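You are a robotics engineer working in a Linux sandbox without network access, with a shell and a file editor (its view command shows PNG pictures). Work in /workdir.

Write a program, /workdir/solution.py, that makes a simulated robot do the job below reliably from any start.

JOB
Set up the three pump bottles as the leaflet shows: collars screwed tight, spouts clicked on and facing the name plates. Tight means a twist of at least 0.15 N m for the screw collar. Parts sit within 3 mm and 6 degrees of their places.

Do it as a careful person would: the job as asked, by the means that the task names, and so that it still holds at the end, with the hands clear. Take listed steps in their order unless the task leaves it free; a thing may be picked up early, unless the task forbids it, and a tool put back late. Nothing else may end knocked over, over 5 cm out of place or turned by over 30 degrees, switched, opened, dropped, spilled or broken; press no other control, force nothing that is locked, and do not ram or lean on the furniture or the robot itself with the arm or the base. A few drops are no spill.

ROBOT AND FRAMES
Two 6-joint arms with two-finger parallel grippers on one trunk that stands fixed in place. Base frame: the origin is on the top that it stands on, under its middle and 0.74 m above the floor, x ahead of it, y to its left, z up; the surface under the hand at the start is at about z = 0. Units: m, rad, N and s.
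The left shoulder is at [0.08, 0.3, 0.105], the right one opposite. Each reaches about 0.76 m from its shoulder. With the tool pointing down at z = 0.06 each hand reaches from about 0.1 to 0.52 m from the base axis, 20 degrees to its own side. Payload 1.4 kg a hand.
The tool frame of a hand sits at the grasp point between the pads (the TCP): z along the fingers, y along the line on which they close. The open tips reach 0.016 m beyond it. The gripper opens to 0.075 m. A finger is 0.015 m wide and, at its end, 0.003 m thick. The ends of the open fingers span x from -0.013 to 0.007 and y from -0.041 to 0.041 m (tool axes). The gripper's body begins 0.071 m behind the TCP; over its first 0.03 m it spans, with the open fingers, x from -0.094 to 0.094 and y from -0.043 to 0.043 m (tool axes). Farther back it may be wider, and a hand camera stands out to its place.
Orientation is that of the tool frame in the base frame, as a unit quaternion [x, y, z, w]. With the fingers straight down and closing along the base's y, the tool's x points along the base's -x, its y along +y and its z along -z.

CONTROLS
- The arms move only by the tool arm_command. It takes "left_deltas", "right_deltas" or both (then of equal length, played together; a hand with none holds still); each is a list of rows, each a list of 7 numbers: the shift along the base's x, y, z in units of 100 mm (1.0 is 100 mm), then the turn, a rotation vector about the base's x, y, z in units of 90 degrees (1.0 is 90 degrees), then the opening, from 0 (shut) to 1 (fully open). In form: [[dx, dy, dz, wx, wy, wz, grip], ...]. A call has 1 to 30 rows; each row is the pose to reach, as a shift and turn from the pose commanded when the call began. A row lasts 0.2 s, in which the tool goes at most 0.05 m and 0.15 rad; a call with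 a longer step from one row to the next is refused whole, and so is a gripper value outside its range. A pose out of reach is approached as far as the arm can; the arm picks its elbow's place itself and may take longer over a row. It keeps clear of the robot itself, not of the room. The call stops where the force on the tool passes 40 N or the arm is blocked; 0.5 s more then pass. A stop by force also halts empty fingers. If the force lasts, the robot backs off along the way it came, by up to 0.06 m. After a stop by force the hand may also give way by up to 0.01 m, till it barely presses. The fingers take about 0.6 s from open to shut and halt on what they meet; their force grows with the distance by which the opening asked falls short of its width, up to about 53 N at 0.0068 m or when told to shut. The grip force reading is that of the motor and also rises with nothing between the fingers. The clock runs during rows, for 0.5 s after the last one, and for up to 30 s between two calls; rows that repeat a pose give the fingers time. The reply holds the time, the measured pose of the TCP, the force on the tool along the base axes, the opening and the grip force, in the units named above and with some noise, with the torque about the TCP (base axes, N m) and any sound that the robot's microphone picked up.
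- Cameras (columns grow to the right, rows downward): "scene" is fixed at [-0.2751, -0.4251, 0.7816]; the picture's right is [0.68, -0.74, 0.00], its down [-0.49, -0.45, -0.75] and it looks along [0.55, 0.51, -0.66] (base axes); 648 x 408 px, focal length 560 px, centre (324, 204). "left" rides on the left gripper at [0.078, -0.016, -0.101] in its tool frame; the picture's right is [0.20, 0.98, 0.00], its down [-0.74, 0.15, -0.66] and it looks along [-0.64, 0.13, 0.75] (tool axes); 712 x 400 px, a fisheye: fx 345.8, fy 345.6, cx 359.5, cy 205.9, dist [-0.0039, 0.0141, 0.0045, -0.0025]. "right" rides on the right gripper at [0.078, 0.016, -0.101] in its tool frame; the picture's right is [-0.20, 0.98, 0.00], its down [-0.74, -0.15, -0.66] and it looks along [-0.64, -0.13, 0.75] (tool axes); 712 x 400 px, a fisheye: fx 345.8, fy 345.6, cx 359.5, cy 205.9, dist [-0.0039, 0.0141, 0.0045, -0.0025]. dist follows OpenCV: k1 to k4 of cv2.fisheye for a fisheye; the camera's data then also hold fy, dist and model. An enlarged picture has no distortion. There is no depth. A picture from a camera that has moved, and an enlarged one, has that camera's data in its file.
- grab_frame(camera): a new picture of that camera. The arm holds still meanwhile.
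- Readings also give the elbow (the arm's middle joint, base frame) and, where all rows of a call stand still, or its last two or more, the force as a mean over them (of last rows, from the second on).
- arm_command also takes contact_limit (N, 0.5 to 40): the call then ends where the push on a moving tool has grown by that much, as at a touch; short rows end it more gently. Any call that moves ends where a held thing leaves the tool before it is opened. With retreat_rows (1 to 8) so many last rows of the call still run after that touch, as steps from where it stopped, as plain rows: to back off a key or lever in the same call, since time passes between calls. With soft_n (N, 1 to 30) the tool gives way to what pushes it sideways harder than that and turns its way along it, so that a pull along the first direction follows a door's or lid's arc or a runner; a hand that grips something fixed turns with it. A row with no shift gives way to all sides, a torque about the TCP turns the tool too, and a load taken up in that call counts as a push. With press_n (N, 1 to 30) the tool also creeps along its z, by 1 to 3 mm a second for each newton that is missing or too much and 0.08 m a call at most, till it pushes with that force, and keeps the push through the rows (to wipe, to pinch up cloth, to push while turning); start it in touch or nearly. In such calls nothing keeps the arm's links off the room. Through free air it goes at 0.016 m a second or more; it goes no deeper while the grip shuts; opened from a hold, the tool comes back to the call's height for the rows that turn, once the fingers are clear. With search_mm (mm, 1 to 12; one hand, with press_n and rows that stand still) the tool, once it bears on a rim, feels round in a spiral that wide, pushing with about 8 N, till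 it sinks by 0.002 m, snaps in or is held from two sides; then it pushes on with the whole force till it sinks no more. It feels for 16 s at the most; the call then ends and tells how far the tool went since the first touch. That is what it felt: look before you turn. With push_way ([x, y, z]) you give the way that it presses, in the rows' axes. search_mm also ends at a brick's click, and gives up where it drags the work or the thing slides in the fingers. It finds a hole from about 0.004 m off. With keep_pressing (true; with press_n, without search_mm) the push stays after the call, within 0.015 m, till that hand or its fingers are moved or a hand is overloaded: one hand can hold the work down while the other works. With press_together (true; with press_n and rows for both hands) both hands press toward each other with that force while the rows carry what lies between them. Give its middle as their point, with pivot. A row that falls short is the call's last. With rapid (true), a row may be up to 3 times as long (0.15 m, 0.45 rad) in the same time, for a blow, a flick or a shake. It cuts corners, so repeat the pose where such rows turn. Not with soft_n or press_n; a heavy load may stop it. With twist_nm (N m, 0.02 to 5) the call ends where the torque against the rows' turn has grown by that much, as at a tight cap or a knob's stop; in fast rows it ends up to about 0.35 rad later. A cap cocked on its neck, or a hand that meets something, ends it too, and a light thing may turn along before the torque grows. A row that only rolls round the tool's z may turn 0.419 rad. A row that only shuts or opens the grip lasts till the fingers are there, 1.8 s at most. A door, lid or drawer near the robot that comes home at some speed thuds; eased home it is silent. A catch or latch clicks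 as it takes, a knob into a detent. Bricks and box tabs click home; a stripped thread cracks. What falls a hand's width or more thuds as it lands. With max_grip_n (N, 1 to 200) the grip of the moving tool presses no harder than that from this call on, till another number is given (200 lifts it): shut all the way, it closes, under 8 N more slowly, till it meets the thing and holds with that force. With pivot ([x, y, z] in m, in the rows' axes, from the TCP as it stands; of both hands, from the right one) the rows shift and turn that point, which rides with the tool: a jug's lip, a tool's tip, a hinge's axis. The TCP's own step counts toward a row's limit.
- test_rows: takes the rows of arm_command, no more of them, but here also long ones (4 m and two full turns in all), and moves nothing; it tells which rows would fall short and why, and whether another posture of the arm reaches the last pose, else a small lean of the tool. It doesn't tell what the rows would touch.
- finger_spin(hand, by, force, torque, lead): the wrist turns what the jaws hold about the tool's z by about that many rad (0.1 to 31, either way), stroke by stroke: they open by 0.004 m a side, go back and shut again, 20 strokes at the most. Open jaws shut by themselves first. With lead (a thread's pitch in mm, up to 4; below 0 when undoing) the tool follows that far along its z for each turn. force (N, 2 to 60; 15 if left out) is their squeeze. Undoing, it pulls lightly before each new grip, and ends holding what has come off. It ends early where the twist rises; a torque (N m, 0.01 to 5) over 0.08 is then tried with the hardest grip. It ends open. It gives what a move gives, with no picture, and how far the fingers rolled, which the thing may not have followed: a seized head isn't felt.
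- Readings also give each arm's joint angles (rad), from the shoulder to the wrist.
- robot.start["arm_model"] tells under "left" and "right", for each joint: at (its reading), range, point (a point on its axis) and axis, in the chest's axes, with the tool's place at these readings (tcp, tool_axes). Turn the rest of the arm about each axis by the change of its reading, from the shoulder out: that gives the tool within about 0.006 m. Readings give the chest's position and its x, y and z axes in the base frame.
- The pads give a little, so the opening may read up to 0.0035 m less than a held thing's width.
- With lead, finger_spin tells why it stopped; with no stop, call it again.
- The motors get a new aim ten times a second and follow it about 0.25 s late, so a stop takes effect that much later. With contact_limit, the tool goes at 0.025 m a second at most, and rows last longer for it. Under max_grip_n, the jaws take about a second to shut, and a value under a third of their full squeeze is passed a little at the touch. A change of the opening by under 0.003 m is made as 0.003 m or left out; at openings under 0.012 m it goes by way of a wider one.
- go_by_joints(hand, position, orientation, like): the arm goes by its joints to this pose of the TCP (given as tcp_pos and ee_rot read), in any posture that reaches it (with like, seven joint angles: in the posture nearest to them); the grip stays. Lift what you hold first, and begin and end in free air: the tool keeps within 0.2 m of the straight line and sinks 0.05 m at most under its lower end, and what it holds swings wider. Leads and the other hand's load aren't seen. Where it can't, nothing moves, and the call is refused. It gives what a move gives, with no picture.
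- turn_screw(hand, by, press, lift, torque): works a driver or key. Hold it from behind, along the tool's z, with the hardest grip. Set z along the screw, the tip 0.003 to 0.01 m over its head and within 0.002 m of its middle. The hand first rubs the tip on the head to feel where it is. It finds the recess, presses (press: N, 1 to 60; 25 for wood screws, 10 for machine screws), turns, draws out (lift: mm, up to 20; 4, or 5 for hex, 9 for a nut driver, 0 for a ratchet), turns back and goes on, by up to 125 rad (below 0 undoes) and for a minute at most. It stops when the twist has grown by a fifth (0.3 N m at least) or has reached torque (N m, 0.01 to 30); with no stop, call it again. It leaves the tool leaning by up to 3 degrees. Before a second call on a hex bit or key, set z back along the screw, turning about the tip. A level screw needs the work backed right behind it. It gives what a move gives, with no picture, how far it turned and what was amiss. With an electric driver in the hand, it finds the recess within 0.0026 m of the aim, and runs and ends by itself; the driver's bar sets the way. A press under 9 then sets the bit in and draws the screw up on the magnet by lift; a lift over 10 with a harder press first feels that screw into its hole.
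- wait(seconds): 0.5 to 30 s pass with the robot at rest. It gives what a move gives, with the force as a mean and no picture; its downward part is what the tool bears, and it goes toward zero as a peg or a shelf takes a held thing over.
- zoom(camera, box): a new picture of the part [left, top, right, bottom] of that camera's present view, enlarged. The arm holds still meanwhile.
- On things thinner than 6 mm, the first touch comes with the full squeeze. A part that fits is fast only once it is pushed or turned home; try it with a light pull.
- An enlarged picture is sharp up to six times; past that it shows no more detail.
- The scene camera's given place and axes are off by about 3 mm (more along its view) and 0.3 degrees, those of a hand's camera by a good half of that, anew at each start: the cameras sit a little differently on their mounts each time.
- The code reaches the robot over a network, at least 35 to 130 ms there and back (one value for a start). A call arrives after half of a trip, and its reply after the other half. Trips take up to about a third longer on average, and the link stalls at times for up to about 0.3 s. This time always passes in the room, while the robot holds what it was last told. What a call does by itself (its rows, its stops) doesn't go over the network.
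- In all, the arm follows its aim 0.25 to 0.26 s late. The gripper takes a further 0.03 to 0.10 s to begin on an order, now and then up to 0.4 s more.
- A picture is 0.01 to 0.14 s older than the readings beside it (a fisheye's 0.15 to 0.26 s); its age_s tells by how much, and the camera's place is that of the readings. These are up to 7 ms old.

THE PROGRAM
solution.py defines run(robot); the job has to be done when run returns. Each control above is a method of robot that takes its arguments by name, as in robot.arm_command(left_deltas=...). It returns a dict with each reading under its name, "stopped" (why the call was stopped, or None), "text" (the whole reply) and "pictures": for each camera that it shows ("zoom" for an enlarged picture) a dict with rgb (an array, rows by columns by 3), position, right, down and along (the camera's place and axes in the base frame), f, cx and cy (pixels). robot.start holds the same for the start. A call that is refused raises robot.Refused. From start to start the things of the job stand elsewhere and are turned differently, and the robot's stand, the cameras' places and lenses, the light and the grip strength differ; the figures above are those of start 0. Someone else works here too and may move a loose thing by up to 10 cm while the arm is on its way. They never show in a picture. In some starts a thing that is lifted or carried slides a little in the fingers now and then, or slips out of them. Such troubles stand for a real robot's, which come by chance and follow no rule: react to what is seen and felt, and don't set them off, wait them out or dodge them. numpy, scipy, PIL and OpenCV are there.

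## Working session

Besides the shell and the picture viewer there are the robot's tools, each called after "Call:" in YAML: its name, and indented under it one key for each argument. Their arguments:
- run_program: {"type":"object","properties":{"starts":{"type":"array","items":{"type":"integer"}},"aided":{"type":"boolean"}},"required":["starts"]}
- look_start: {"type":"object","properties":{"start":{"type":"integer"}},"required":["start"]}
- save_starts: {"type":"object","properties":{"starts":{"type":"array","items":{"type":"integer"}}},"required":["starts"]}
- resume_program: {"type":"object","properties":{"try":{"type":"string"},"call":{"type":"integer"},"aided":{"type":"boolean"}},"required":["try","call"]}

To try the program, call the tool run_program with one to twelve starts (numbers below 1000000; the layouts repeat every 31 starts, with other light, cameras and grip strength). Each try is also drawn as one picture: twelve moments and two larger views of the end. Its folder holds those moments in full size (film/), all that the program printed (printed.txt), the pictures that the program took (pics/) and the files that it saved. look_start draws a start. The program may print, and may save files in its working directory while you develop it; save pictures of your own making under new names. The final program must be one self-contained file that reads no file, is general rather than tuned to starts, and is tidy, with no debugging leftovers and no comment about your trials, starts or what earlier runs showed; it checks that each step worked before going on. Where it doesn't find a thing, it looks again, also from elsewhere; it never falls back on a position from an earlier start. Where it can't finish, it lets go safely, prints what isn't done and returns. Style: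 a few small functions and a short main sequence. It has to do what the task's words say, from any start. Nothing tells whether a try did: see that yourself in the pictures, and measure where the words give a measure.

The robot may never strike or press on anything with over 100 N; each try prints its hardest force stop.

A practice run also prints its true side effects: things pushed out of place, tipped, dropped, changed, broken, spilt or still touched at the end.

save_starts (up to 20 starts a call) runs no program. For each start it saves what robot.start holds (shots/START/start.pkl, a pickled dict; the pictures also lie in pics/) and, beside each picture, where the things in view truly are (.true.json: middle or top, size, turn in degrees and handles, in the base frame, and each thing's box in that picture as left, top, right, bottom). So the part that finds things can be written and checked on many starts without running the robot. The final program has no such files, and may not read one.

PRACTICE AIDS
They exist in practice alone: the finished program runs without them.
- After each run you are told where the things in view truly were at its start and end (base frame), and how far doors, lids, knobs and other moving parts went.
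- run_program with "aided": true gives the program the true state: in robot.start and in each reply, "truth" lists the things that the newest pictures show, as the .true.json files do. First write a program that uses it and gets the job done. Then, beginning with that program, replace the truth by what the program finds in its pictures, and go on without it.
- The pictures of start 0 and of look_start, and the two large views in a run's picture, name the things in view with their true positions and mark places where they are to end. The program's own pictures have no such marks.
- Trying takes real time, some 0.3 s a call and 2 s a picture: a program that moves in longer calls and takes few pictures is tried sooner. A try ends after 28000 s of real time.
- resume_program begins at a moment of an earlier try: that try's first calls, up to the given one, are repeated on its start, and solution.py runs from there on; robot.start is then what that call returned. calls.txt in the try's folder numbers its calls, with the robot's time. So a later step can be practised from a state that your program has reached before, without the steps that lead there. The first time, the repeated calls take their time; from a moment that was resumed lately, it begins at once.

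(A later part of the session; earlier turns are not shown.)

Call:
resume_program:
  try: "runs/014_start7"
  call: 229
  aided: true

```text
start 7: the program ran to its end; ended at 420 s after 46 calls; force stops 0; side effects: none; picture: runs/015_start7/film.png
truly, at the start (base frame, m): blue square bottle middle [0.175, -0.174, 0.052], turned 12.0 degrees; white pump middle [0.42, 0.214, 0.072], turned 93.0 degrees; blue name plate middle [0.361, 0.139, 0.024], turned -87.0 degrees; cream square bottle middle [0.451, -0.023, 0.052], turned 163.0 degrees; white pump middle [0.358, 0.211, 0.072], turned 93.0 degrees; cream name plate middle [0.299, 0.136, 0.024], turned -87.0 degrees; red square bottle middle [0.289, -0.33, 0.052], turned 94.0 degrees; white pump middle [0.296, 0.208, 0.072], turned 93.0 degrees; red name plate middle [0.423, 0.142, 0.024], turned -87.0 degrees; screw collar middle [0.131, -0.015, 0.008], turned 103.0 degrees; pump spout middle [0.158, 0.184, 0.011], turned 120.0 degrees; screw collar middle [0.127, 0.062, 0.008], turned -85.0 degrees; pump spout middle [0.235, -0.08, 0.011], turned 124.0 degrees; screw collar middle [0.487, 0.118, 0.008], turned -75.0 degrees; pump spout middle [0.352, -0.238, 0.011], turned 23.0 degrees; medium hair roller middle [0.363, 0.311, 0.031], turned 90.0 degrees
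truly, at the end (base frame, m): blue square bottle middle [0.353, 0.034, 0.06], turned -90.0 degrees; white pump middle [0.353, -0.115, 0.086], turned 29.0 degrees; blue name plate middle [0.362, 0.139, 0.024], turned -87.0 degrees; cream square bottle middle [0.353, -0.04, 0.06], turned -179.0 degrees; white pump middle [0.353, -0.041, 0.086], turned 76.0 degrees; cream name plate middle [0.3, 0.136, 0.024], turned -87.0 degrees; red square bottle middle [0.353, -0.115, 0.06], turned 180.0 degrees; white pump middle [0.353, 0.035, 0.086], turned 107.0 degrees; screw collar middle [0.131, -0.015, 0.008], turned 103.0 degrees; pump spout middle [0.158, 0.184, 0.011], turned 120.0 degrees; screw collar middle [0.353, -0.115, 0.115], turned -104.0 degrees; pump spout middle [0.235, -0.08, 0.011], turned 124.0 degrees; pump spout middle [0.352, -0.238, 0.011], turned 23.0 degrees; bottle caddy middle [0.34, -0.04, 0.017], turned -90.0 degrees; toy duck middle [0.21, -0.52, 0.021], turned -60.0 degrees; orange bath cup middle [0.125, -0.525, 0.017], turned 90.0 degrees
, -0.4, 0.0, 0.0, 0.0, -0.43]
 263  404.8 settle [ 0.05  0.12 -0.36  0.14  0.01 -0.43] [0.0, 0.0, 0.0, 0.0, 0.0, 0.0]
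 264   look l z [-0.   0.1  0.1 -0.  -0.  -0. ] fi91 fi83 tr94 bo87 pu35! pu100 co96 sp71
 264  404.8 in hand [-0.16 -0.04 -1.48  0.75  0.18 -0.23]
 264  404.8 settle [ 0.11  0.16 -0.5   0.06 -0.13 -0.49] [0.0, 0.0, 0.0, 0.0, 0.0, 0.0]
 265  407.7 sunk [-0.9   0.84 13.71  0.13 -0.02 -0.43] lag [ 0.25  1.03 -0.29 -0.25  0.48 -0.66] F [-4.  7. -2.] T [-0.01  0.1   0.02] width 30.4 grip 20.9
 266   look l z [ 0.   0.1 -0.  -0.   0.  -0. ] fi91 fi87 tr92 bo88 bo62 pu33! pu100 co99 sp71
 266  407.7 in hand [-0.1  -0.16 -1.54  0.8   0.21 -0.25]
 266  407.7 seen [-0.78  0.82 13.68  0.2   0.01 -0.42]
 267  410.5 sunk [-0.73  0.23  9.26  0.5   0.4  -0.5 ] lag [ 0.21  1.18 -0.28 -0.2   0.51 -0.64] F [-4.  6. -2.] T [-0.03  0.1   0.04] width 30.4 grip 21.2
 268   look l z [-0.2  0.1 -0.1 -0.  -0.  -0. ] fi91 fi84 tr95 bo86 bo57 pu30! pu67 co98 sp71
 268  410.5 in hand [ 0.01 -0.06 -1.51  0.56  0.15  0.18]
 268  410.5 seen [-0.47  0.28  9.52  0.1   0.24 -0.02]
 269  413.3 sunk [ 0.42  0.35  7.93  0.2   0.14 -0.17] lag [ 0.25  1.77 -0.47  0.05  0.47 -0.42] F [-8. 10. -3.] T [-0.09  0.03  0.07] width 30.4 grip 20.2
 270   look l z [-0.1 -0.1  0.1  0.  -0.  -0. ] fi92 fi88 tr93 bo92 bo75 pu27! pu64 co92 sp74
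 270  413.3 in hand [-0.22 -0.22 -1.52  0.31 -0.16 -0.06]
 270  413.3 seen [ 0.17 -0.02  7.88 -0.15 -0.2  -0.38]
      true screw collar [131. -15.   8.] [0.0, 0.017] yaw 103.0 tilt 0 | est [130.4  -12.01  -0.08   0.02   0.    -5.05]
      true screw collar [ 353. -116.  115.] [0.107, 0.123] yaw -104.0 tilt 1 | est [ 351.85 -113.37  106.55    1.13    0.06  -15.32]
      true screw collar [487. 118.   8.] [0.0, 0.017] yaw -75.0 tilt 0 | est [487.23 119.31  -0.03  -0.01  -0.01   2.16]
 270  413.3 CHECKPOINT collar_on
 274   look l w [-0.4 -2.5 -0.4  0.1  0.2  0.4] tr78 fi85 fi88 tr100 bo92 pu61 pu71 co82 sp80
 275   look l z [-0.2  0.1  0.4  0.1  0.   0. ] fi97 fi96 tr100 bo59 pu56 pu68 co97 sp93
 275  419.0 sits [-0.12  0.75  8.49 -0.91 -0.13  0.  ]
      true screw collar [131. -15.   8.] [0.0, 0.017] yaw 103.0 tilt 0 | est [130.51 -11.98  -0.08   0.02   0.    -5.04]
      true screw collar [ 353. -115.  115.] [0.107, 0.123] yaw -104.0 tilt 0 | est [ 351.9  -112.43  107.18    0.43    0.41  -15.  ]
      true screw collar [487. 118.   8.] [0.0, 0.017] yaw -75.0 tilt 0 | est [487.36 119.29  -0.03  -0.01  -0.01   2.15]
 275  419.0 CHECKPOINT collar_free
```

```bash
cd /workdir && ls && wc -l src/* && cat src/a_geometry* src/b_shapes* src/c_belief*
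```

```text
__pycache__
arm1.pkl
ba.pkl
base1.py
build.sh
dev.py
ed.py
fing.py
kin.py
lib.py
mont.py
old
pics
runs
shots
solution.py
src
start0
t_big.py
t_cal.py
t_col.py
t_env.py
t_env2.py
t_env3.py
t_fake.py
t_fr.py
t_fr2.py
t_hold.py
t_ik.py
t_k.py
t_k2.py
t_model.py
t_model2.py
t_model3.py
t_model4.py
t_prof.py
t_scan.py
t_top.py
t_x2.py
t_zoom.py
tail.py
vis0.py
x1.py
x2.py
x3.py
x4.py
x5.py
x6.py
   87 src/a_geometry.py
  160 src/b_shapes.py
   92 src/c_belief.py
  177 src/d_vision.py
  147 src/e_arm.py
  164 src/f_world.py
  166 src/g_motion.py
  153 src/h_task.py
 1146 total
"""Set up three pump bottles in their tray, in the leaflet's order.

The arms are soft and their readings are off by degrees, so the program keeps one Kalman filter over
the cameras, the arms' errors and every part.  It is fed by fitting the parts' edges to pictures.
"""
import collections
import itertools
from functools import partial

import cv2
import numpy as np
from scipy.spatial.transform import Rotation

MM, DEG = 1e-3, np.pi / 180
inv, norm = np.linalg.inv, np.linalg.norm


# ---------------------------------------------------------------- poses (4 x 4, or stacks of them)

def pose(shift=(0, 0, 0), turn=(0, 0, 0)):
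    shift, turn = np.broadcast_arrays(np.array(shift, float), np.array(turn, float))
    T = np.zeros(shift.shape[:-1] + (4, 4))
    T[..., :3, :3] = Rotation.from_rotvec(turn.reshape(-1, 3).copy()).as_matrix().reshape(T[..., :3, :3].shape)
    T[..., :3, 3], T[..., 3, 3] = shift, 1
    return T


def at(x=0, y=0, z=0, yaw=0):
    x, y, z, yaw = np.broadcast_arrays(x, y, z, yaw)
    return pose(np.stack([x, y, z], -1), yaw[..., None] * [0, 0, 1])


def moved(d):
    return pose(d[..., :3], d[..., 3:])


def twist(T):
    turn = Rotation.from_matrix(T[..., :3, :3].reshape(-1, 3, 3)).as_rotvec()
    return np.concatenate([T[..., :3, 3], turn.reshape(T.shape[:-2] + (3,))], -1)


def raised(T, height):
    return at(z=height) @ T


def line(poses):
    """Closely spaced poses on the straight lines through these."""
    return np.vstack([a @ moved(np.linspace(0, 1, 16)[:, None] * twist(inv(a) @ b)) for a, b in zip(poses, poses[1:])])


def resampled(rows, lengths, fractions):
    """The polyline through the rows, whose pieces have these lengths, at fractions of its whole length."""
    marks = np.r_[0, np.cumsum(lengths + 1e-9)]
    return np.array([np.interp(fractions * marks[-1], marks, column) for column in rows.T]).T


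def apply(T, points):
    return points @ T[..., :3, :3].swapaxes(-1, -2) + T[..., None, :3, 3]


def placed(T, balls):
    centres = apply(T, balls[:, :3])
    return np.concatenate([centres, np.broadcast_to(balls[:, 3:], centres.shape[:-1] + (1,))], -1)


def lattice(region, step, z=0):
    return np.array(list(itertools.product(*[np.arange(low, high, step) for low, high in zip(*region)], [z])))


def unit(v):
    return v / np.maximum(norm(v, axis=-1, keepdims=True), 1e-12)


def heading(T):
    return np.arctan2(T[..., 1, 0], T[..., 0, 0])


def pointing(yaw, tilt):
    """Tool orientation: fingers down, tilted up toward the direction yaw."""
    return at(yaw=yaw) @ pose(turn=(np.pi - np.asarray(tilt))[..., None] * [0, 1, 0])


def doubt(xy=0, z=0, tilt=0, yaw=0):
    """Standard deviations of a pose, from mm and degrees."""
    return np.array([xy * MM, xy * MM, z * MM, tilt * DEG, tilt * DEG, yaw * DEG])


# ---------------------------------------------------------------- shapes (sizes in mm)

def ring(a, b, r, z, steps):
    """Outline of an a x b rectangle with corner radius r."""
    corners = np.repeat([[1, 1], [-1, 1], [-1, -1], [1, -1]], steps + 1, 0) * [a / 2 - r, b / 2 - r]
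    angle = (np.arange(4)[:, None] + np.linspace(0, 1, steps + 1)).ravel() * np.pi / 2
    return np.c_[corners + r * np.c_[np.cos(angle), np.sin(angle)], np.full(len(angle), z)]


def loft(rings, kinds, place=np.eye(4), step=3):
    """Edge points of the surface through the rings: position, direction, both face normals, sharpness.

    An inner ring is of kind s (sharp), o (seen only as an outline) or - (never seen)."""
    V = apply(place, np.array(rings, float) * MM)
    W = np.roll(V, -1, 1)
    N = unit(np.cross(W[1:] - V[:-1], V[1:] - W[:-1]))
    lines = [(V[i + 1, j], W[i + 1, j], N[i, j], N[i + 1, j], kind == 's')
             for i, kind in enumerate(kinds) if kind != '-' for j in range(V.shape[1])]
    lines += [(V[i, j], V[i + 1, j], N[i, j - 1], N[i, j], N[i, j - 1] @ N[i, j] < .5)
              for i, j in np.ndindex(N.shape[:2]) if abs(N[i, j - 1] @ N[i, j]) < .99999]
    return np.array([[*(a + (b - a) * (k + .5) / n), *unit(b - a), *n1, *n2, sharp]
                     for a, b, n1, n2, sharp in lines
                     for n in [max(1, round(norm(b - a) / MM / step))] for k in range(n)])


def lathe(profile, kinds, place=np.eye(4), step=3):
    angle = np.arange(40) * np.pi / 20
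    return loft([np.c_[np.cos(angle), np.sin(angle), np.ones(40)] * [max(r, .01), max(r, .01), z]
                 for r, z in profile], kinds, place, step)


def block(a, b, height, place=np.eye(4), step=3):
    sizes = (.01, .01, 0), (a, b, 0), (a, b, height), (.01, .01, height)
    return loft([ring(a, b, 0, z, 0) for a, b, z in sizes], 'ss', place, step)


def rim(a, b, r, place):
    edges = loft([ring(a + 2, b + 2, r + 1, 0, 2), ring(a, b, r, 0, 2), ring(a, b, r, -1, 2)], 's', place, 4)
    return edges[edges[:, 12] > 0]


def prism(a, b, r, bottom, top, x=0, y=0):
    """A solid with rounded upright edges: its centre's pose and [half sizes, radius]."""
    return at(x * MM, y * MM, (bottom + top) / 2 * MM), np.array([a / 2, b / 2, (top - bottom) / 2, r]) * MM


def drum(r, bottom, top):
    return prism(2 * r, 2 * r, r, bottom, top)


def finger_edges(side):
    rings = [[[6.5, y, z], [x, inner + (y - inner) * taper, z], [x, inner, z], [6.5, inner, z]]
             for z, x, y, inner, taper in FINGER]
    edges = loft(rings + [np.mean(rings[-1], 0) + np.array(rings[-1]) * [.01, .01, 0]], '--o', step=1.5)
    return edges[edges[:, 2] > -.05] * [1, side, 1, 1, side, 1, 1, side, 1, 1, side, 1, 0]


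def hidden(eye, points, solids, grow):
    """Which points lie in or behind one of the solids."""
    covered = np.zeros(len(points), bool)
    for place, size in solids:
        near, far = apply(inv(place), eye[None])[0], apply(inv(place), points)
        reach = np.abs(FACES) @ (size[:3] - [size[3], size[3], 0]) + size[3] * (FACES[:, 2] == 0) + grow
        slope = (far - near) @ FACES.T + 1e-12
        cut = (reach - FACES @ near) / slope
        covered |= np.where(slope < 0, cut, 0).max(1) < np.where(slope > 0, cut, 1).min(1)
    return covered


def gaps(balls, solids):
    """How far each sphere [x, y, z, radius] is from the nearest solid."""
    gap, centres = np.ones(balls.shape[:-1]), balls[..., :3].reshape(-1, 3)
    low, high = centres.min(0), centres.max(0)
    for place, (a, b, c, r) in solids:
        if norm(place[:3, 3] - place[:3, 3].clip(low, high)) > norm([a, b, c]) + .07:
            continue
        x, y, z = abs(place[:3, :3].T @ (centres - place[:3, 3]).T) - np.c_[[a - r, b - r, c]]
        flat = np.hypot(np.maximum(x, 0), np.maximum(y, 0)) + np.minimum(np.maximum(x, y), 0) - r
        distance = np.hypot(np.maximum(flat, 0), np.maximum(z, 0)) + np.minimum(np.maximum(flat, z), 0)
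        gap = np.minimum(gap, distance.reshape(gap.shape) - balls[..., 3])
    return gap


class Shape:
    """Edges for the cameras, solids for the planner, and the yaws (degrees) to try when searching."""

    def __init__(self, edges, solids, middle=(0, 0, 0), yaws=(0,)):
        self.edges, self.solids, self.middle = np.vstack(edges), solids, np.array(middle) * MM
        self.radius = norm(self.edges[:, :3] - self.middle, axis=1).max()
        self.rests, self.centre = at(yaw=np.array(yaws) * DEG), np.eye(4)
        self.balls = np.vstack([self.filled(*solid) for solid in solids] + [np.zeros((0, 4))])

    @staticmethod
    def filled(place, size):
        r = max(size[:3].min(), size[:3].max() / 6)
        spans = [np.linspace(r - half, half - r, int(half / r + .7)) if half > 1.3 * r else [0] for half in size[:3]]
        centres = apply(place, np.array(list(itertools.product(*spans))))
        return np.c_[centres, np.full(len(centres), r)]

    def facing(self, eye):
        """The edges that show from there: sharp ones and outlines."""
        view = eye - self.edges[:, :3]
        first, second = (view * self.edges[:, 6:9]).sum(1) > 0, (view * self.edges[:, 9:12]).sum(1) > 0
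        edges = self.edges[np.where(self.edges[:, 12] > 0, first | second, first ^ second)]
        return edges[~hidden(eye, edges[:, :3], self.solids, -.6 * MM)]


class Part(Shape):
    """A shape that is handled: the grip is at a height over its foot, that deep beyond the TCP."""

    def __init__(self, *shape, height, depth, width, force, sides, symmetric):
        super().__init__(*shape)
        self.width, self.gape, self.force, self.symmetric = width * MM, (width + 18) * MM, force, symmetric
        self.centre, self.turns = at(z=height * MM), at(yaw=np.array(sides if symmetric else [0]) * DEG)
        self.grasps = self.centre @ pointing(np.array(sides) * DEG, TILTS[:, None]) @ at(z=-depth * MM)


TILTS = np.array([-45, -30, -15, 0, 10, 20, 30, 40, 50, 60, 75, 90]) * DEG
SIDES = np.arange(16) * np.pi / 8
FACES = np.vstack([np.c_[np.cos(SIDES), np.sin(SIDES), np.zeros(16)], [[0, 0, 1], [0, 0, -1]]])
FINGER = (-58, -69, 26.6, 3.5, .6), (-35, -49, 17, 2.4, .6), (-12, -30, 7.6, 1.3, .6), (14.6, -5.4, 2.8, 0, 1)
TRAY_TOP = 33.7
POCKETS = {'blue': 75, 'cream': 0, 'red': -75}
TRAY = Shape([block(100, 230, TRAY_TOP, step=4)]
             + [rim(a, b, r, at(x * MM, y * MM, TRAY_TOP * MM)) for y in POCKETS.values()
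                for a, b, r, x in ((52.2, 52.2, 4, 14), (5.4, 45.6, 1.5, -37))],
             [prism(100, 230, 0, 0, TRAY_TOP)], (0, 0, 30), range(-9, 10, 3))
RACK = Shape([block(180, 88, 18, at(y=-.0185), 6), block(180, 40, 98, at(y=.0425), 6)],
             [prism(180, 85, 0, 0, 18, y=-20), prism(180, 40, 0, 0, 98, y=42.5)], (0, 0, 18), range(-30, 31, 3))
BOTTLE = Part([loft([ring(49 - 2 * d, 49 - 2 * d, 5.6 - d, z, 4) for d, z in
                     ((3, 0), (1, 0), (0, 1.5), (0, 86.5), (1, 88), (3, 88))], 'oooo', step=4),
               lathe([(11.4, 91), (11.4, 103), (10.4, 104), (8, 104), (8, 103.5)], 'oos')],
              [prism(49, 49, 5.6, 0, 88), drum(11.4, 88, 104)], (0, 0, 60), range(0, 90, 10),
              height=72, depth=0, width=49, force=25, sides=range(0, 360, 90), symmetric=True)
PUMP = Part([lathe([(0, 0), (2.4, 0), (2.4, 52), (7, 62), (7, 88), (11.2, 88), (11.2, 90), (6.9, 90), (6.9, 104),
                    (4, 104), (4, 123.2), (3.2, 124), (0, 124)], 'o-o-os-s-oo')],
            [drum(2.4, 0, 62), drum(6.9, 62, 104), drum(11.2, 88, 90), drum(4, 104, 124)], (0, 0, 95),
            height=100.5, depth=10, width=13.8, force=40, sides=range(0, 360, 15), symmetric=True)
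COLLAR = Part([lathe([(0, 0), (15.7, 0), (15.7, 15.9), (14.9, 16.7), (7.3, 16.7), (7.3, 16.2)], 'ooss')],
              [drum(15.7, 0, 16.7)], (0, 0, 10),
              height=11, depth=10, width=31.4, force=25, sides=range(0, 360, 15), symmetric=True)
NOZZLE = pose((0, 0, .0171), (0, 90 * DEG, 0))
SPOUT = Part([lathe([(0, 0), (9, 0), (9, 11.8), (12.5, 11.8), (12.5, 21.5), (11.6, 22.4), (0, 22.4)], 'o-oos'),
              lathe([(3.1, 13.5), (3.1, 33)], '', NOZZLE, 1),
              lathe([(3, 1), (2.9, 8), (0, 8)], 'o', pose((.034, 0, .0171), (0, 125 * DEG, 0)), 1)],
             [drum(9, 0, 11.8), drum(12.5, 11.8, 22.4), (NOZZLE @ at(z=.025), np.array([3.1, 3.1, 13, 3.1]) * MM)],
             (0, 0, 16), range(0, 360, 10), height=16, depth=10, width=25, force=40,
             sides=(-30, -15, 0, 15, 30, 150, 165, 180, 195, 210), symmetric=False)
PLATE = Part([block(4, 43.8, 31.8)], [prism(4, 43.8, 0, 0, 31.8)], (0, 0, 20),
             height=25, depth=10, width=43.8, force=15, sides=(0, 180), symmetric=False)
LEAN = pose((0, 0, .006), (0, 30 * DEG, 0))
LEAFLET = Shape([block(.1, w, h, LEAN @ at(0, y * MM, z * MM), 12) for w, h, y, z in
                 ((420, 297, 0, 0), (200, 257, 100, 8), (200, 257, 0, 8), (400, 129, 0, 8), (90, 40, -150, 42))],
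                [(LEAN @ at(.021, 0, .145), np.array([.02, .21, .152, 0]))], (60, 0, 100), np.arange(-6, 7, 1.5))
POLE = [drum(51, 0, 40), drum(36, 40, 95), (pose((-.078, 0, .31), (0, -18 * DEG, 0)), np.array([.02, .02, .26, .02]))]
# Left of the tray stand the things and the leaflet of another job.
NEIGHBOURS = [prism(340, 800, 0, 0, 70, 30, 733), (at(.2, .68) @ LEAFLET.solids[0][0], LEAFLET.solids[0][1])]
TABLE = np.array([[-.37, -.41], [.27, .45]])


# ---------------------------------------------------------------- the Kalman filter

class Belief:
    """Mean x and covariance P of all errors.  A pose is a function of x, or of a stack X of such."""

    def __init__(self):
        self.x, self.P = np.zeros(0), np.zeros((0, 0))

    def add(self, sigma):
        block = slice(len(self.x), len(self.x) + len(sigma))
        self.x, self.P = np.pad(self.x, (0, len(sigma))), np.pad(self.P, (0, len(sigma)))
        self.fade(block, 0, sigma)
        return block

    def fade(self, block, keep, sigma):
        self.x[block] *= keep
        self.P[block] *= keep
        self.P[:, block] *= keep
        self.P[block, block] += np.diag(np.square(sigma))

    def linear(self, function):
        """The pose at the mean, and how its twist changes with x."""
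        T = function(self.x + 1e-6 * np.eye(len(self.x) + 1, len(self.x), -1))
        return T[0], twist(inv(T[0]) @ T[1:]).T / 1e-6

    def fuse(self, J, H, b):
        """Take in a measurement of J dx, given as information matrix H and vector b."""
        gain = self.P @ J.T @ inv(np.eye(len(H)) + H @ J @ self.P @ J.T)
        self.x = self.x + gain @ b
        P = self.P - gain @ H @ J @ self.P
        self.P = (P + P.T) / 2

    def pin(self, function, sigma):
        """Take in that the pose is the identity, to within sigma."""
        T, J = self.linear(function)
        H = np.diag(1 / np.square(sigma))
        self.fuse(J, H, H @ twist(inv(T)))


class Frame:
    """An uncertain pose that rides on a parent (None: the table).  Its errors turn about the pivot."""

    def __init__(self, belief, parent, rest, sigma, pivot=np.eye(4)):
        self.belief, self.block, self.pivot = belief, belief.add(sigma), pivot
        self.parent, self.rest = parent, rest

    def pose(self, X=None):
        T = self.rest @ self.pivot @ moved((self.belief.x if X is None else X)[..., self.block]) @ inv(self.pivot)
        return T if self.parent is None else self.parent.pose(X) @ T

    def seen_from(self, other):
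        return self.pose if other is None else lambda X=None: inv(other.pose(X)) @ self.pose(X)

    def put(self, parent, rest, sigma):
        self.parent, self.rest = parent, rest
        self.belief.fade(self.block, 0, sigma)

    def loosen(self, sigma):
        self.belief.fade(self.block, 1, sigma)

    def attach(self, parent, sigma):
        """Change the parent and keep the pose."""
        rest, J = self.belief.linear(lambda X: self.seen_from(parent)(X) @ self.pivot)
        change = np.eye(J.shape[1])
        change[self.block] = J
        self.belief.P = change @ self.belief.P @ change.T
        self.belief.x[self.block] = 0
        self.parent, self.rest = parent, rest @ inv(self.pivot)
        self.loosen(sigma)


class Thing(Frame):
    def __init__(self, belief, name, shape, parent=None):
        super().__init__(belief, parent, None, doubt(.1), shape.centre)
        self.name, self.shape, self.tints = name, shape, []

    def known(self):
        return self.rest is not None and (not isinstance(self.parent, Thing) or self.parent.known())

    def middle(self):
        return apply(self.pose(), self.shape.middle[None])[0]

    def halo(self):
        """Points just outside the thing's edges."""
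        edges = self.shape.edges
        return apply(self.pose(), edges[:, :3] + 4 * MM * unit(edges[:, 6:9] + edges[:, 9:12]))

    def solids(self):
        T = self.pose()
        return [(T @ place, size) for place, size in self.shape.solids]
```

```bash
cd /workdir && cat src/d_vision* src/e_arm*
```

```text
# ---------------------------------------------------------------- fitting shapes to pictures

# Information matrix and vector, the twist found, the share of edges that agree, and the share in view.
Fit = collections.namedtuple('Fit', 'H b twist agreement shown')


def camera_pose(data):
    axes = Rotation.from_matrix(np.c_[data['right'], data['down'], data['along']])
    return pose(data['position'], axes.as_rotvec())


def thinned(rows, limit):
    return rows[np.linspace(0, len(rows) - 1, min(limit, len(rows))).astype(int)]


class Picture:
    """All poses and points here are in the camera's frame."""

    def __init__(self, data):
        self.data, self.f, self.size = data, data['f'], np.array(data['rgb'].shape[1::-1])
        image = cv2.GaussianBlur(16 * np.sqrt(data['rgb'].astype(np.float32) + 4), (0, 0), 1)
        self.dx, self.dy = (cv2.Sobel(image, -1, i, 1 - i, scale=1 / 8) for i in (1, 0))
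        self.smooth, self.white = cv2.blur(data['rgb'], (3, 3)), 0
        self.maps, self.solids, self.balls = {}, [], np.zeros((0, 4))

    def project(self, points):
        data, scale = self.data, 1 / np.maximum(points[..., 2], 1e-3)
        if 'dist' in data:
            radius = np.hypot(points[..., 0], points[..., 1]) + 1e-12
            angle = np.arctan2(radius, points[..., 2])
            scale = angle * np.polyval([*data['dist'][::-1], 1], angle ** 2) / radius
        return points[..., :2] * scale[..., None] * [self.f, data.get('fy', self.f)] + [data['cx'] - .5, data['cy'] - .5]

    def inside(self, points, margin=5):
        pixels = self.project(points)
        return (points[:, 2] > .3 * norm(points, axis=1)) & (pixels > margin).all(1) & (pixels < self.size - margin).all(1)

    def block(self, view, solids, balls):
        """Take note of what may hide things."""
        balls = placed(view, balls)
        self.solids = [(view @ place, size) for place, size in solids]
        self.balls = balls[norm(balls[:, :3], axis=1) > balls[:, 3] + .03]

    def clear(self, points):
        along = (points @ self.balls[:, :3].T / (points ** 2).sum(1)[:, None]).clip(0, 1)
        miss = norm(along[..., None] * points[:, None] - self.balls[:, :3], axis=2) - self.balls[:, 3]
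        return (miss > MM).all(1) & ~hidden(np.zeros(3), points, self.solids, MM)

    def sees(self, points):
        shown = self.inside(points)
        shown[shown] = self.clear(points[shown])
        return shown

    def visible(self, shape, T, limit=300):
        edges = shape.facing(inv(T)[:3, 3])
        shown = self.sees(apply(T, edges[:, :3]))
        return thinned(edges[shown], limit), shown.mean()

    def tints(self, points):
        """Log ratios of red and blue to green."""
        u, v = self.project(points).round().clip(0, self.size - 1).astype(int).T
        levels = np.log(self.smooth[v, u] + 4.)
        return levels[:, [0, 2]] - levels[:, 1:2] - self.white

    def outline(self, edges, T):
        """Pixels of the edge points and the edges' normals there."""
        pixels = self.project(apply(T, edges[:, :3]))
        along = unit(self.project(apply(T, edges[:, :3] + 1e-4 * edges[:, 3:6])) - pixels)
        return pixels, along[..., ::-1] * [-1, 1]

    def slopes(self, edges, T):
        """How far each edge point moves along its normal with each part of a twist of T."""
        pixels, normals = self.outline(edges, T)
        shifted = self.project(apply(T @ moved(1e-5 * np.eye(6)), edges[:, :3]))
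        return ((shifted - pixels) * normals).sum(2).T / 1e-5

    @staticmethod
    def strength(dx, dy, cos, sin):
        across, along = norm(dx * cos + dy * sin, axis=-1), norm(dy * cos - dx * sin, axis=-1)
        return np.maximum(across - along, 0)

    def edge_maps(self, blur):
        """For eight directions, how much nearer than usual each pixel is to an edge of that direction."""
        if not self.maps:
            self.maps[0] = []
            for cos, sin in np.float32(FACES[:8, :2]):
                m = self.strength(self.dx, self.dy, cos, sin)
                ahead, behind = (cv2.warpAffine(m, np.array([[1, 0, k * cos], [0, 1, k * sin]]), m.shape[::-1]) for k in (1, -1))
                self.maps[0].append((m > ahead) * (m >= behind) * m ** 2 / (m ** 2 + 4))
        if blur not in self.maps:
            near = [cv2.GaussianBlur(m, (0, 0), blur) for m in self.maps[0]]
            self.maps[blur] = np.minimum(np.array([m - cv2.blur(m, (10 * blur + 1,) * 2) for m in near]) * 2.5 * blur, .6)
        return self.maps[blur]

    def lookup(self, edges, T):
        pixels, normals = self.outline(edges, T)
        u, v = np.moveaxis(pixels.round().astype(int), -1, 0)
        return np.round(np.arctan2(normals[..., 1], normals[..., 0]) * 8 / np.pi).astype(int) % 8, v, u

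    def agreement(self, maps, way, v, u):
        v_in, u_in = v.clip(0, self.size[1] - 1), u.clip(0, self.size[0] - 1)
        return (maps[way, v_in, u_in] * (v == v_in) * (u == u_in)).mean(-1)

    def match(self, edges, T, sigma):
        """Offset along each normal to the best edge nearby, and its weight."""
        pixels, normals = self.outline(edges, T)
        steps = np.arange(-3 * sigma - 1, 3 * sigma + 1.1, .5)
        lines = [np.float32(pixels[:, None] + steps[:, None] * normals[:, None] + side * normals[:, None, ::-1] * [1, -1])
                 for side in (-1.5, 0, 1.5)]
        dx, dy = (sum(cv2.remap(g, line, None, cv2.INTER_LINEAR) for line in lines) / 3 for g in (self.dx, self.dy))
        profile = self.strength(dx, dy, normals[:, :1, None], normals[:, 1:, None])
        left, mid, right = profile[:, :-2], profile[:, 1:-1], profile[:, 2:]
        weight = (mid > left) * (mid >= right) * (mid > 1) * mid / (mid + 3) * np.exp(-.5 * (steps[1:-1] / sigma) ** 2)
        offset = steps[1:-1] + .25 * (left - right) / np.minimum(left - 2 * mid + right, -1e-6) * (weight > 0)
        best = np.arange(len(edges)), weight.argmax(1)
        return offset[best], weight[best]

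    def search(self, edges, T, S):
        """The most likely twist of T under the prior covariance S, by narrowing a cloud of guesses."""
        rng, G = np.random.default_rng(0), self.slopes(edges, T)
        root = np.linalg.cholesky(S + 1e-12 * np.eye(6))
        cloud = best = rng.standard_normal((3000, 6)) * 1.3
        for _ in range(6):
            spread = np.sqrt(np.mean((G @ root @ np.cov(cloud.T) * (G @ root)).sum(1)))
            if spread < 1.5:
                break
            maps = self.edge_maps(2 ** int(np.clip(np.log2(spread / 3), 0, 3)))
            merit = 60 * self.agreement(maps, *self.lookup(edges, T @ moved(cloud @ root.T))) - .5 * (cloud ** 2).sum(1)
            best = cloud[np.argsort(-merit)[:25]]
            cloud = np.repeat(best, 40, 0) + rng.multivariate_normal(np.zeros(6), .4 * np.cov(best.T), 1000)
        return root @ best[:5].mean(0) * (len(best) == 25)

    def fit(self, visible, T, S):
        """Fit edges near T, whose twist has the covariance S.  None if they are out of sight."""
        edges, _ = visible(T)
        if len(edges) < 12:
            return None
        d = self.search(thinned(edges, 100), T, S)
        fine = max(1, .3 * MM * self.f / np.median(norm(apply(T, edges[:, :3]), axis=1)))
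        for sigma in np.r_[2, 1.5, np.ones(10)] * fine:
            place = T @ moved(d)
            edges, shown = visible(place)
            if len(edges) < 12:
                return None
            (offset, weight), G = self.match(edges, place, sigma), self.slopes(edges, place)
            trust = weight * min(.5, 25 / len(edges)) / (.6 * fine) ** 2
            H, b = G.T * trust @ G, G.T * trust @ (offset + G @ d)
            d, last = S @ np.linalg.solve(np.eye(6) + H @ S, b), d
            if sigma == fine and (d - last) @ H @ (d - last) < .05:
                break
        return Fit(H, b, d, np.mean(weight > .25), shown)

    def scan(self, shape, view, region):
        """Poses on the table inside the region (low and high corner) where the shape may be, best first."""
        step, found, height = 3 * MM, [], inv(view)[2, 3]
        n = int(np.clip(.04 * height / step, 4, 14))
        tile = lattice([[-n, -n], [n, n]], 1) * step
        for x, y, _ in lattice(region + n * step, 2 * n * step):
            middle = np.array([[x, y, shape.middle[2]]])
            spots = apply(view, middle + tile)
            keep = (self.inside if shape is LEAFLET else self.sees)(spots) & (norm(spots, axis=1) < 2 * height + .05)
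            if not keep.any():
                continue
            du, dv = (self.project(spots[keep]) - self.project(apply(view, middle))).round().astype(int).T[..., None]
            maps = self.edge_maps(2 ** int(np.clip(np.log2(step * self.f / norm(spots[0])), shape.radius > .06, 2)))
            for rest in shape.rests:
                T = view @ at(x, y) @ rest
                way, v, u = self.lookup(thinned(shape.facing(inv(T)[:3, 3]), 90), T)
                scores = self.agreement(maps, way, v + dv, u + du)
                found.append((scores.max(), pose(tile[keep][scores.argmax()]) @ at(x, y) @ rest))
        best = []
        for score, T in sorted(found, key=lambda f: -f[0]):
            if len(best) < 10 and score > .05 and all(norm(T[:3, 3] - other[:3, 3]) > .02 for other in best):
                best.append(T)
        return best


# ---------------------------------------------------------------- an arm

JOINTS = [0, 1, 3, 4, 5, 6]
FRICTION, SCATTER = np.array([.34, .88, .95, .76, .64, .6]) * DEG, .16 * DEG
STIFFNESS = np.array([80, 80, 80, 10, 10, 10])
# Spread of the joints' offsets, sag and play, of the arm's foot and of the tool's mount.
ARM_ERRORS = np.r_[np.array([1, 1, 1, 4, 1.5, 1.5]) * DEG, np.array([0, .3, .3, .8, 1.2, .5]),
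                   np.array([.25, .1, .08, .08, .15, .15]) * DEG, doubt(6, 6, .9, 1.5), doubt(1.5, 1.5, .3, .5)]
OPEN = .075
WOBBLE = doubt(.5, .5, .12, .12)


def finger_balls():
    table, balls = np.array(FINGER), []
    for z in 13, 8, 2, -5, -13, -23, -35, -48, -62:
        back, outer, inner = (np.interp(z, table[:, 0], table[:, k]) for k in (1, 2, 3))
        r = max(2.5, (outer - inner) / 2)
        balls += [(x, (outer + inner) / 2, z, r) for x in np.linspace(6.5 - r, back + r, int((6.5 - back) / (r + 2)) + 1)]
    return np.array(balls + [(-80, 14, -72, 16)]) * MM


def hand_balls(side):
    body = [(x, y, -92, 20) for x in (-76, -46, -16) for y in (-26, 0, 26)] + [(-44, 0, z, 35) for z in (-120, -150)]
    stalk = [(x, -side * (x + 20) * .16, -126, 13) for x in (0, 20, 40, 60)]
    return np.array(body + stalk + [(82, -16 * side, -112, 21)]) * MM


class Arm:
    """Kinematics with the estimated errors.  q are joint readings; each method takes stacks, too."""

    def __init__(self, belief, start, name):
        self.belief, self.name, self.side = belief, name, 1 if name == 'left' else -1
        model, chest = start['arm_model'][name], np.array(start['chest position'])
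        self.zero, self.range, axes, points = (np.array(model[k])[JOINTS] for k in ('at', 'range', 'axis', 'point'))
        self.axes, self.points = unit(axes), points + chest
        self.screws = np.zeros((6, 4, 4))
        self.screws[:, :3, :3] = np.cross(np.eye(3), self.axes[:, None])
        self.screws[:, :3, 3] = -np.cross(self.axes, self.points)
        self.tool = pose(model['tcp'] + chest, Rotation.from_matrix(np.transpose(model['tool_axes'])).as_rotvec())
        self.straight = np.r_[0, self.zero[1:3], np.pi - self.zero[1:3].sum(), np.pi / 2, 0]
        self.shifts = self.jacobian(self.zero).T * [1, 1, 1, 0, 0, 0]
        self.errors, self.wobble = belief.add(ARM_ERRORS), belief.add(WOBBLE)
        self.q = self.command = self.zero
        self.held, self.opening = None, OPEN
        self.fingers = [Thing(belief, 'finger', Shape([finger_edges(s)], []), self) for s in (1, -1)]
        self.read(start)
        self.camera = Frame(belief, self, inv(self.read_pose) @ camera_pose(start['pictures'][name]), doubt(1.5, 1.5, .2, .2))
        foot, shoulder, elbow, wrist, motor, _ = self.points
        bend = elbow + [.06, 0, .06]
        self.limbs = [np.vstack([np.c_[np.linspace(a, b, n), np.full(n, r)] for a, b, n, r in limb]) for limb in (
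            [(foot * [1, 1, .5], shoulder, 2, .05)], [(shoulder, elbow, 7, .042)],
            [(elbow, bend, 2, .06), (bend, wrist, 6, .042)], [(wrist, motor, 3, .04)])]
        self.hand, self.finger = hand_balls(self.side), finger_balls()

    def links(self, q):
        angle = (q - self.zero)[..., None, None]
        turns = np.eye(4) + np.sin(angle) * self.screws + (1 - np.cos(angle)) * (self.screws @ self.screws)
        return list(itertools.accumulate(np.moveaxis(turns, -3, 0), np.matmul))

    def fk(self, q):
        return self.links(q)[-1] @ self.tool

    def jacobian(self, q):
        """Rows: the tool's shift and turn in the base frame.  Columns: joints."""
        links = np.stack(self.links(q), -3)
        axes = (links[..., :3, :3] @ self.axes[..., None])[..., 0]
        lever = (links[..., 5:, :, :] @ self.tool)[..., :3, 3] - apply(links, self.points[:, None])[..., 0, :]
        return np.concatenate([np.cross(axes, lever), axes], -1).swapaxes(-1, -2)

    def ik(self, T):
        """Closed form: the last two axes meet, and the three before them are parallel."""
        links = self.links(self.straight)
        home, sign = links[-1] @ self.tool, np.sign(self.axes[[0, 4, 5], [2, 0, 2]])
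        _, shoulder, elbow, wrist, motor, _ = [apply(link, p[None])[0] - self.points[0] for link, p in zip(links, self.points)]
        centre = np.r_[wrist[:2], motor[2]] + self.points[0]
        target = apply(T @ inv(home), centre[None])[..., 0, :] - self.points[0]
        swing = np.arctan2(target[..., 1], target[..., 0])
        R = (at(yaw=-swing) @ T @ inv(home))[..., :3, :3]
        pitch, roll = np.arctan2(R[..., 0, 2], R[..., 2, 2]), np.arctan2(R[..., 1, 0], R[..., 1, 1])
        shoulder, upper, fore = (v[0] + 1j * v[2] for v in (shoulder, elbow - shoulder, wrist - elbow))
        span = norm(target[..., :2], axis=-1) + 1j * (target[..., 2] + (wrist[2] - motor[2]) * np.exp(-1j * pitch)) - shoulder
        cos = (abs(span) ** 2 + abs(upper) ** 2 - abs(fore) ** 2) / (2 * abs(span) * abs(upper))
        reached = abs(upper) * span / abs(span) * np.exp(1j * np.arccos(cos.clip(-1, 1)))
        first, second = np.angle(upper / reached), np.angle(fore / (span - reached))
        q = np.stack([sign[0] * swing, first, second - first, pitch - second,
                      -sign[1] * np.arcsin(R[..., 1, 2].clip(-1, 1)), sign[2] * roll], -1)
        return self.straight + q + 9 * (abs(cos) > .99)[..., None]

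    def true_links(self, q, lag, X=None):
        X = self.belief.x if X is None else X
        offset, sag, play, base, tool = np.split(X[..., self.errors], 5, -1)
        base = base - offset @ self.shifts
        J, T = self.jacobian(q), self.fk(q)
        weight = J[..., 2, :] + (J[..., 3:, :] * np.cross(T[..., :3, :3] @ [-.04, 0, -.12], [0, 0, 1])[..., None]).sum(-2)
        links = [moved(base) @ link for link in self.links(q + offset + .1 * sag * weight + play * np.tanh(lag / FRICTION))]
        return links[:4] + [links[5] @ self.tool @ moved(tool + X[..., self.wobble])]

    def pose(self, X=None):
        return self.true_links(self.q, self.command - self.q, X)[-1]

    def joints_for(self, T, lag=0):
        """The readings at which the tool truly is at T."""
        aim = T
        for _ in range(3):
            q = self.ik(aim).clip(*self.range.T)
            aim = T @ inv(self.true_links(q, lag)[-1]) @ self.fk(q)
        return self.ik(aim)

    def give(self, q, push=0):
        """How far the soft joints give way under their load, and when the tool pushes down that hard."""
        weight = 2 if self.held and self.held.shape is BOTTLE else .4
        return (weight - push) * self.jacobian(q)[..., 2, :] / STIFFNESS

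    def lags(self, path):
        """How far the command must run ahead of each posture on the path, against the joints' friction."""
        anchor, lags = path[0], [(self.command - self.q - self.give(self.q)).clip(-FRICTION, FRICTION)]
        for q in path[1:]:
            turning = abs(q - anchor) > .12 * DEG
            lags.append(np.where(turning, np.sign(q - anchor) * FRICTION, lags[-1]))
            anchor = np.where(turning, q, anchor)
        return np.array(lags)

    def strides(self, path):
        """The length of each piece of the path, as a share of the most that one row may do."""
        T = self.fk(path)
        steps = twist(inv(T[:-1]) @ T[1:])
        return np.maximum(norm(steps[:, :3], axis=1) / .05, norm(steps[:, 3:], axis=1) / .15)

    def margin(self, q):
        return np.minimum(q - self.range[:, 0], self.range[:, 1] - q).min(-1)

    def balls(self, q, width, extra=()):
        """The arm as spheres [x, y, z, radius]."""
        fingers = [(self.finger + [0, width / 2, 0, 0]) * [1, side, 1, 1] for side in (1, -1)]
        groups = zip(self.true_links(q, 0), self.limbs + [np.vstack([self.hand, *fingers, *extra])])
        return np.concatenate([placed(link, balls) for link, balls in groups], -2)

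    def read(self, reply):
        self.read_pose = pose(reply[self.name + '_tcp_pos'], Rotation.from_quat(reply[self.name + '_ee_rot']).as_rotvec())
        q = self.ik(self.read_pose)
        keep = np.exp(-norm(q - self.q) / .6)
        self.belief.fade(self.wobble, keep, WOBBLE * np.sqrt(1 - keep ** 2))
        self.q, self.width = q, reply[self.name + '_grip_width']
        for finger, side in zip(self.fingers, (1, -1)):
            finger.rest = at(y=side * self.width / 2)
```

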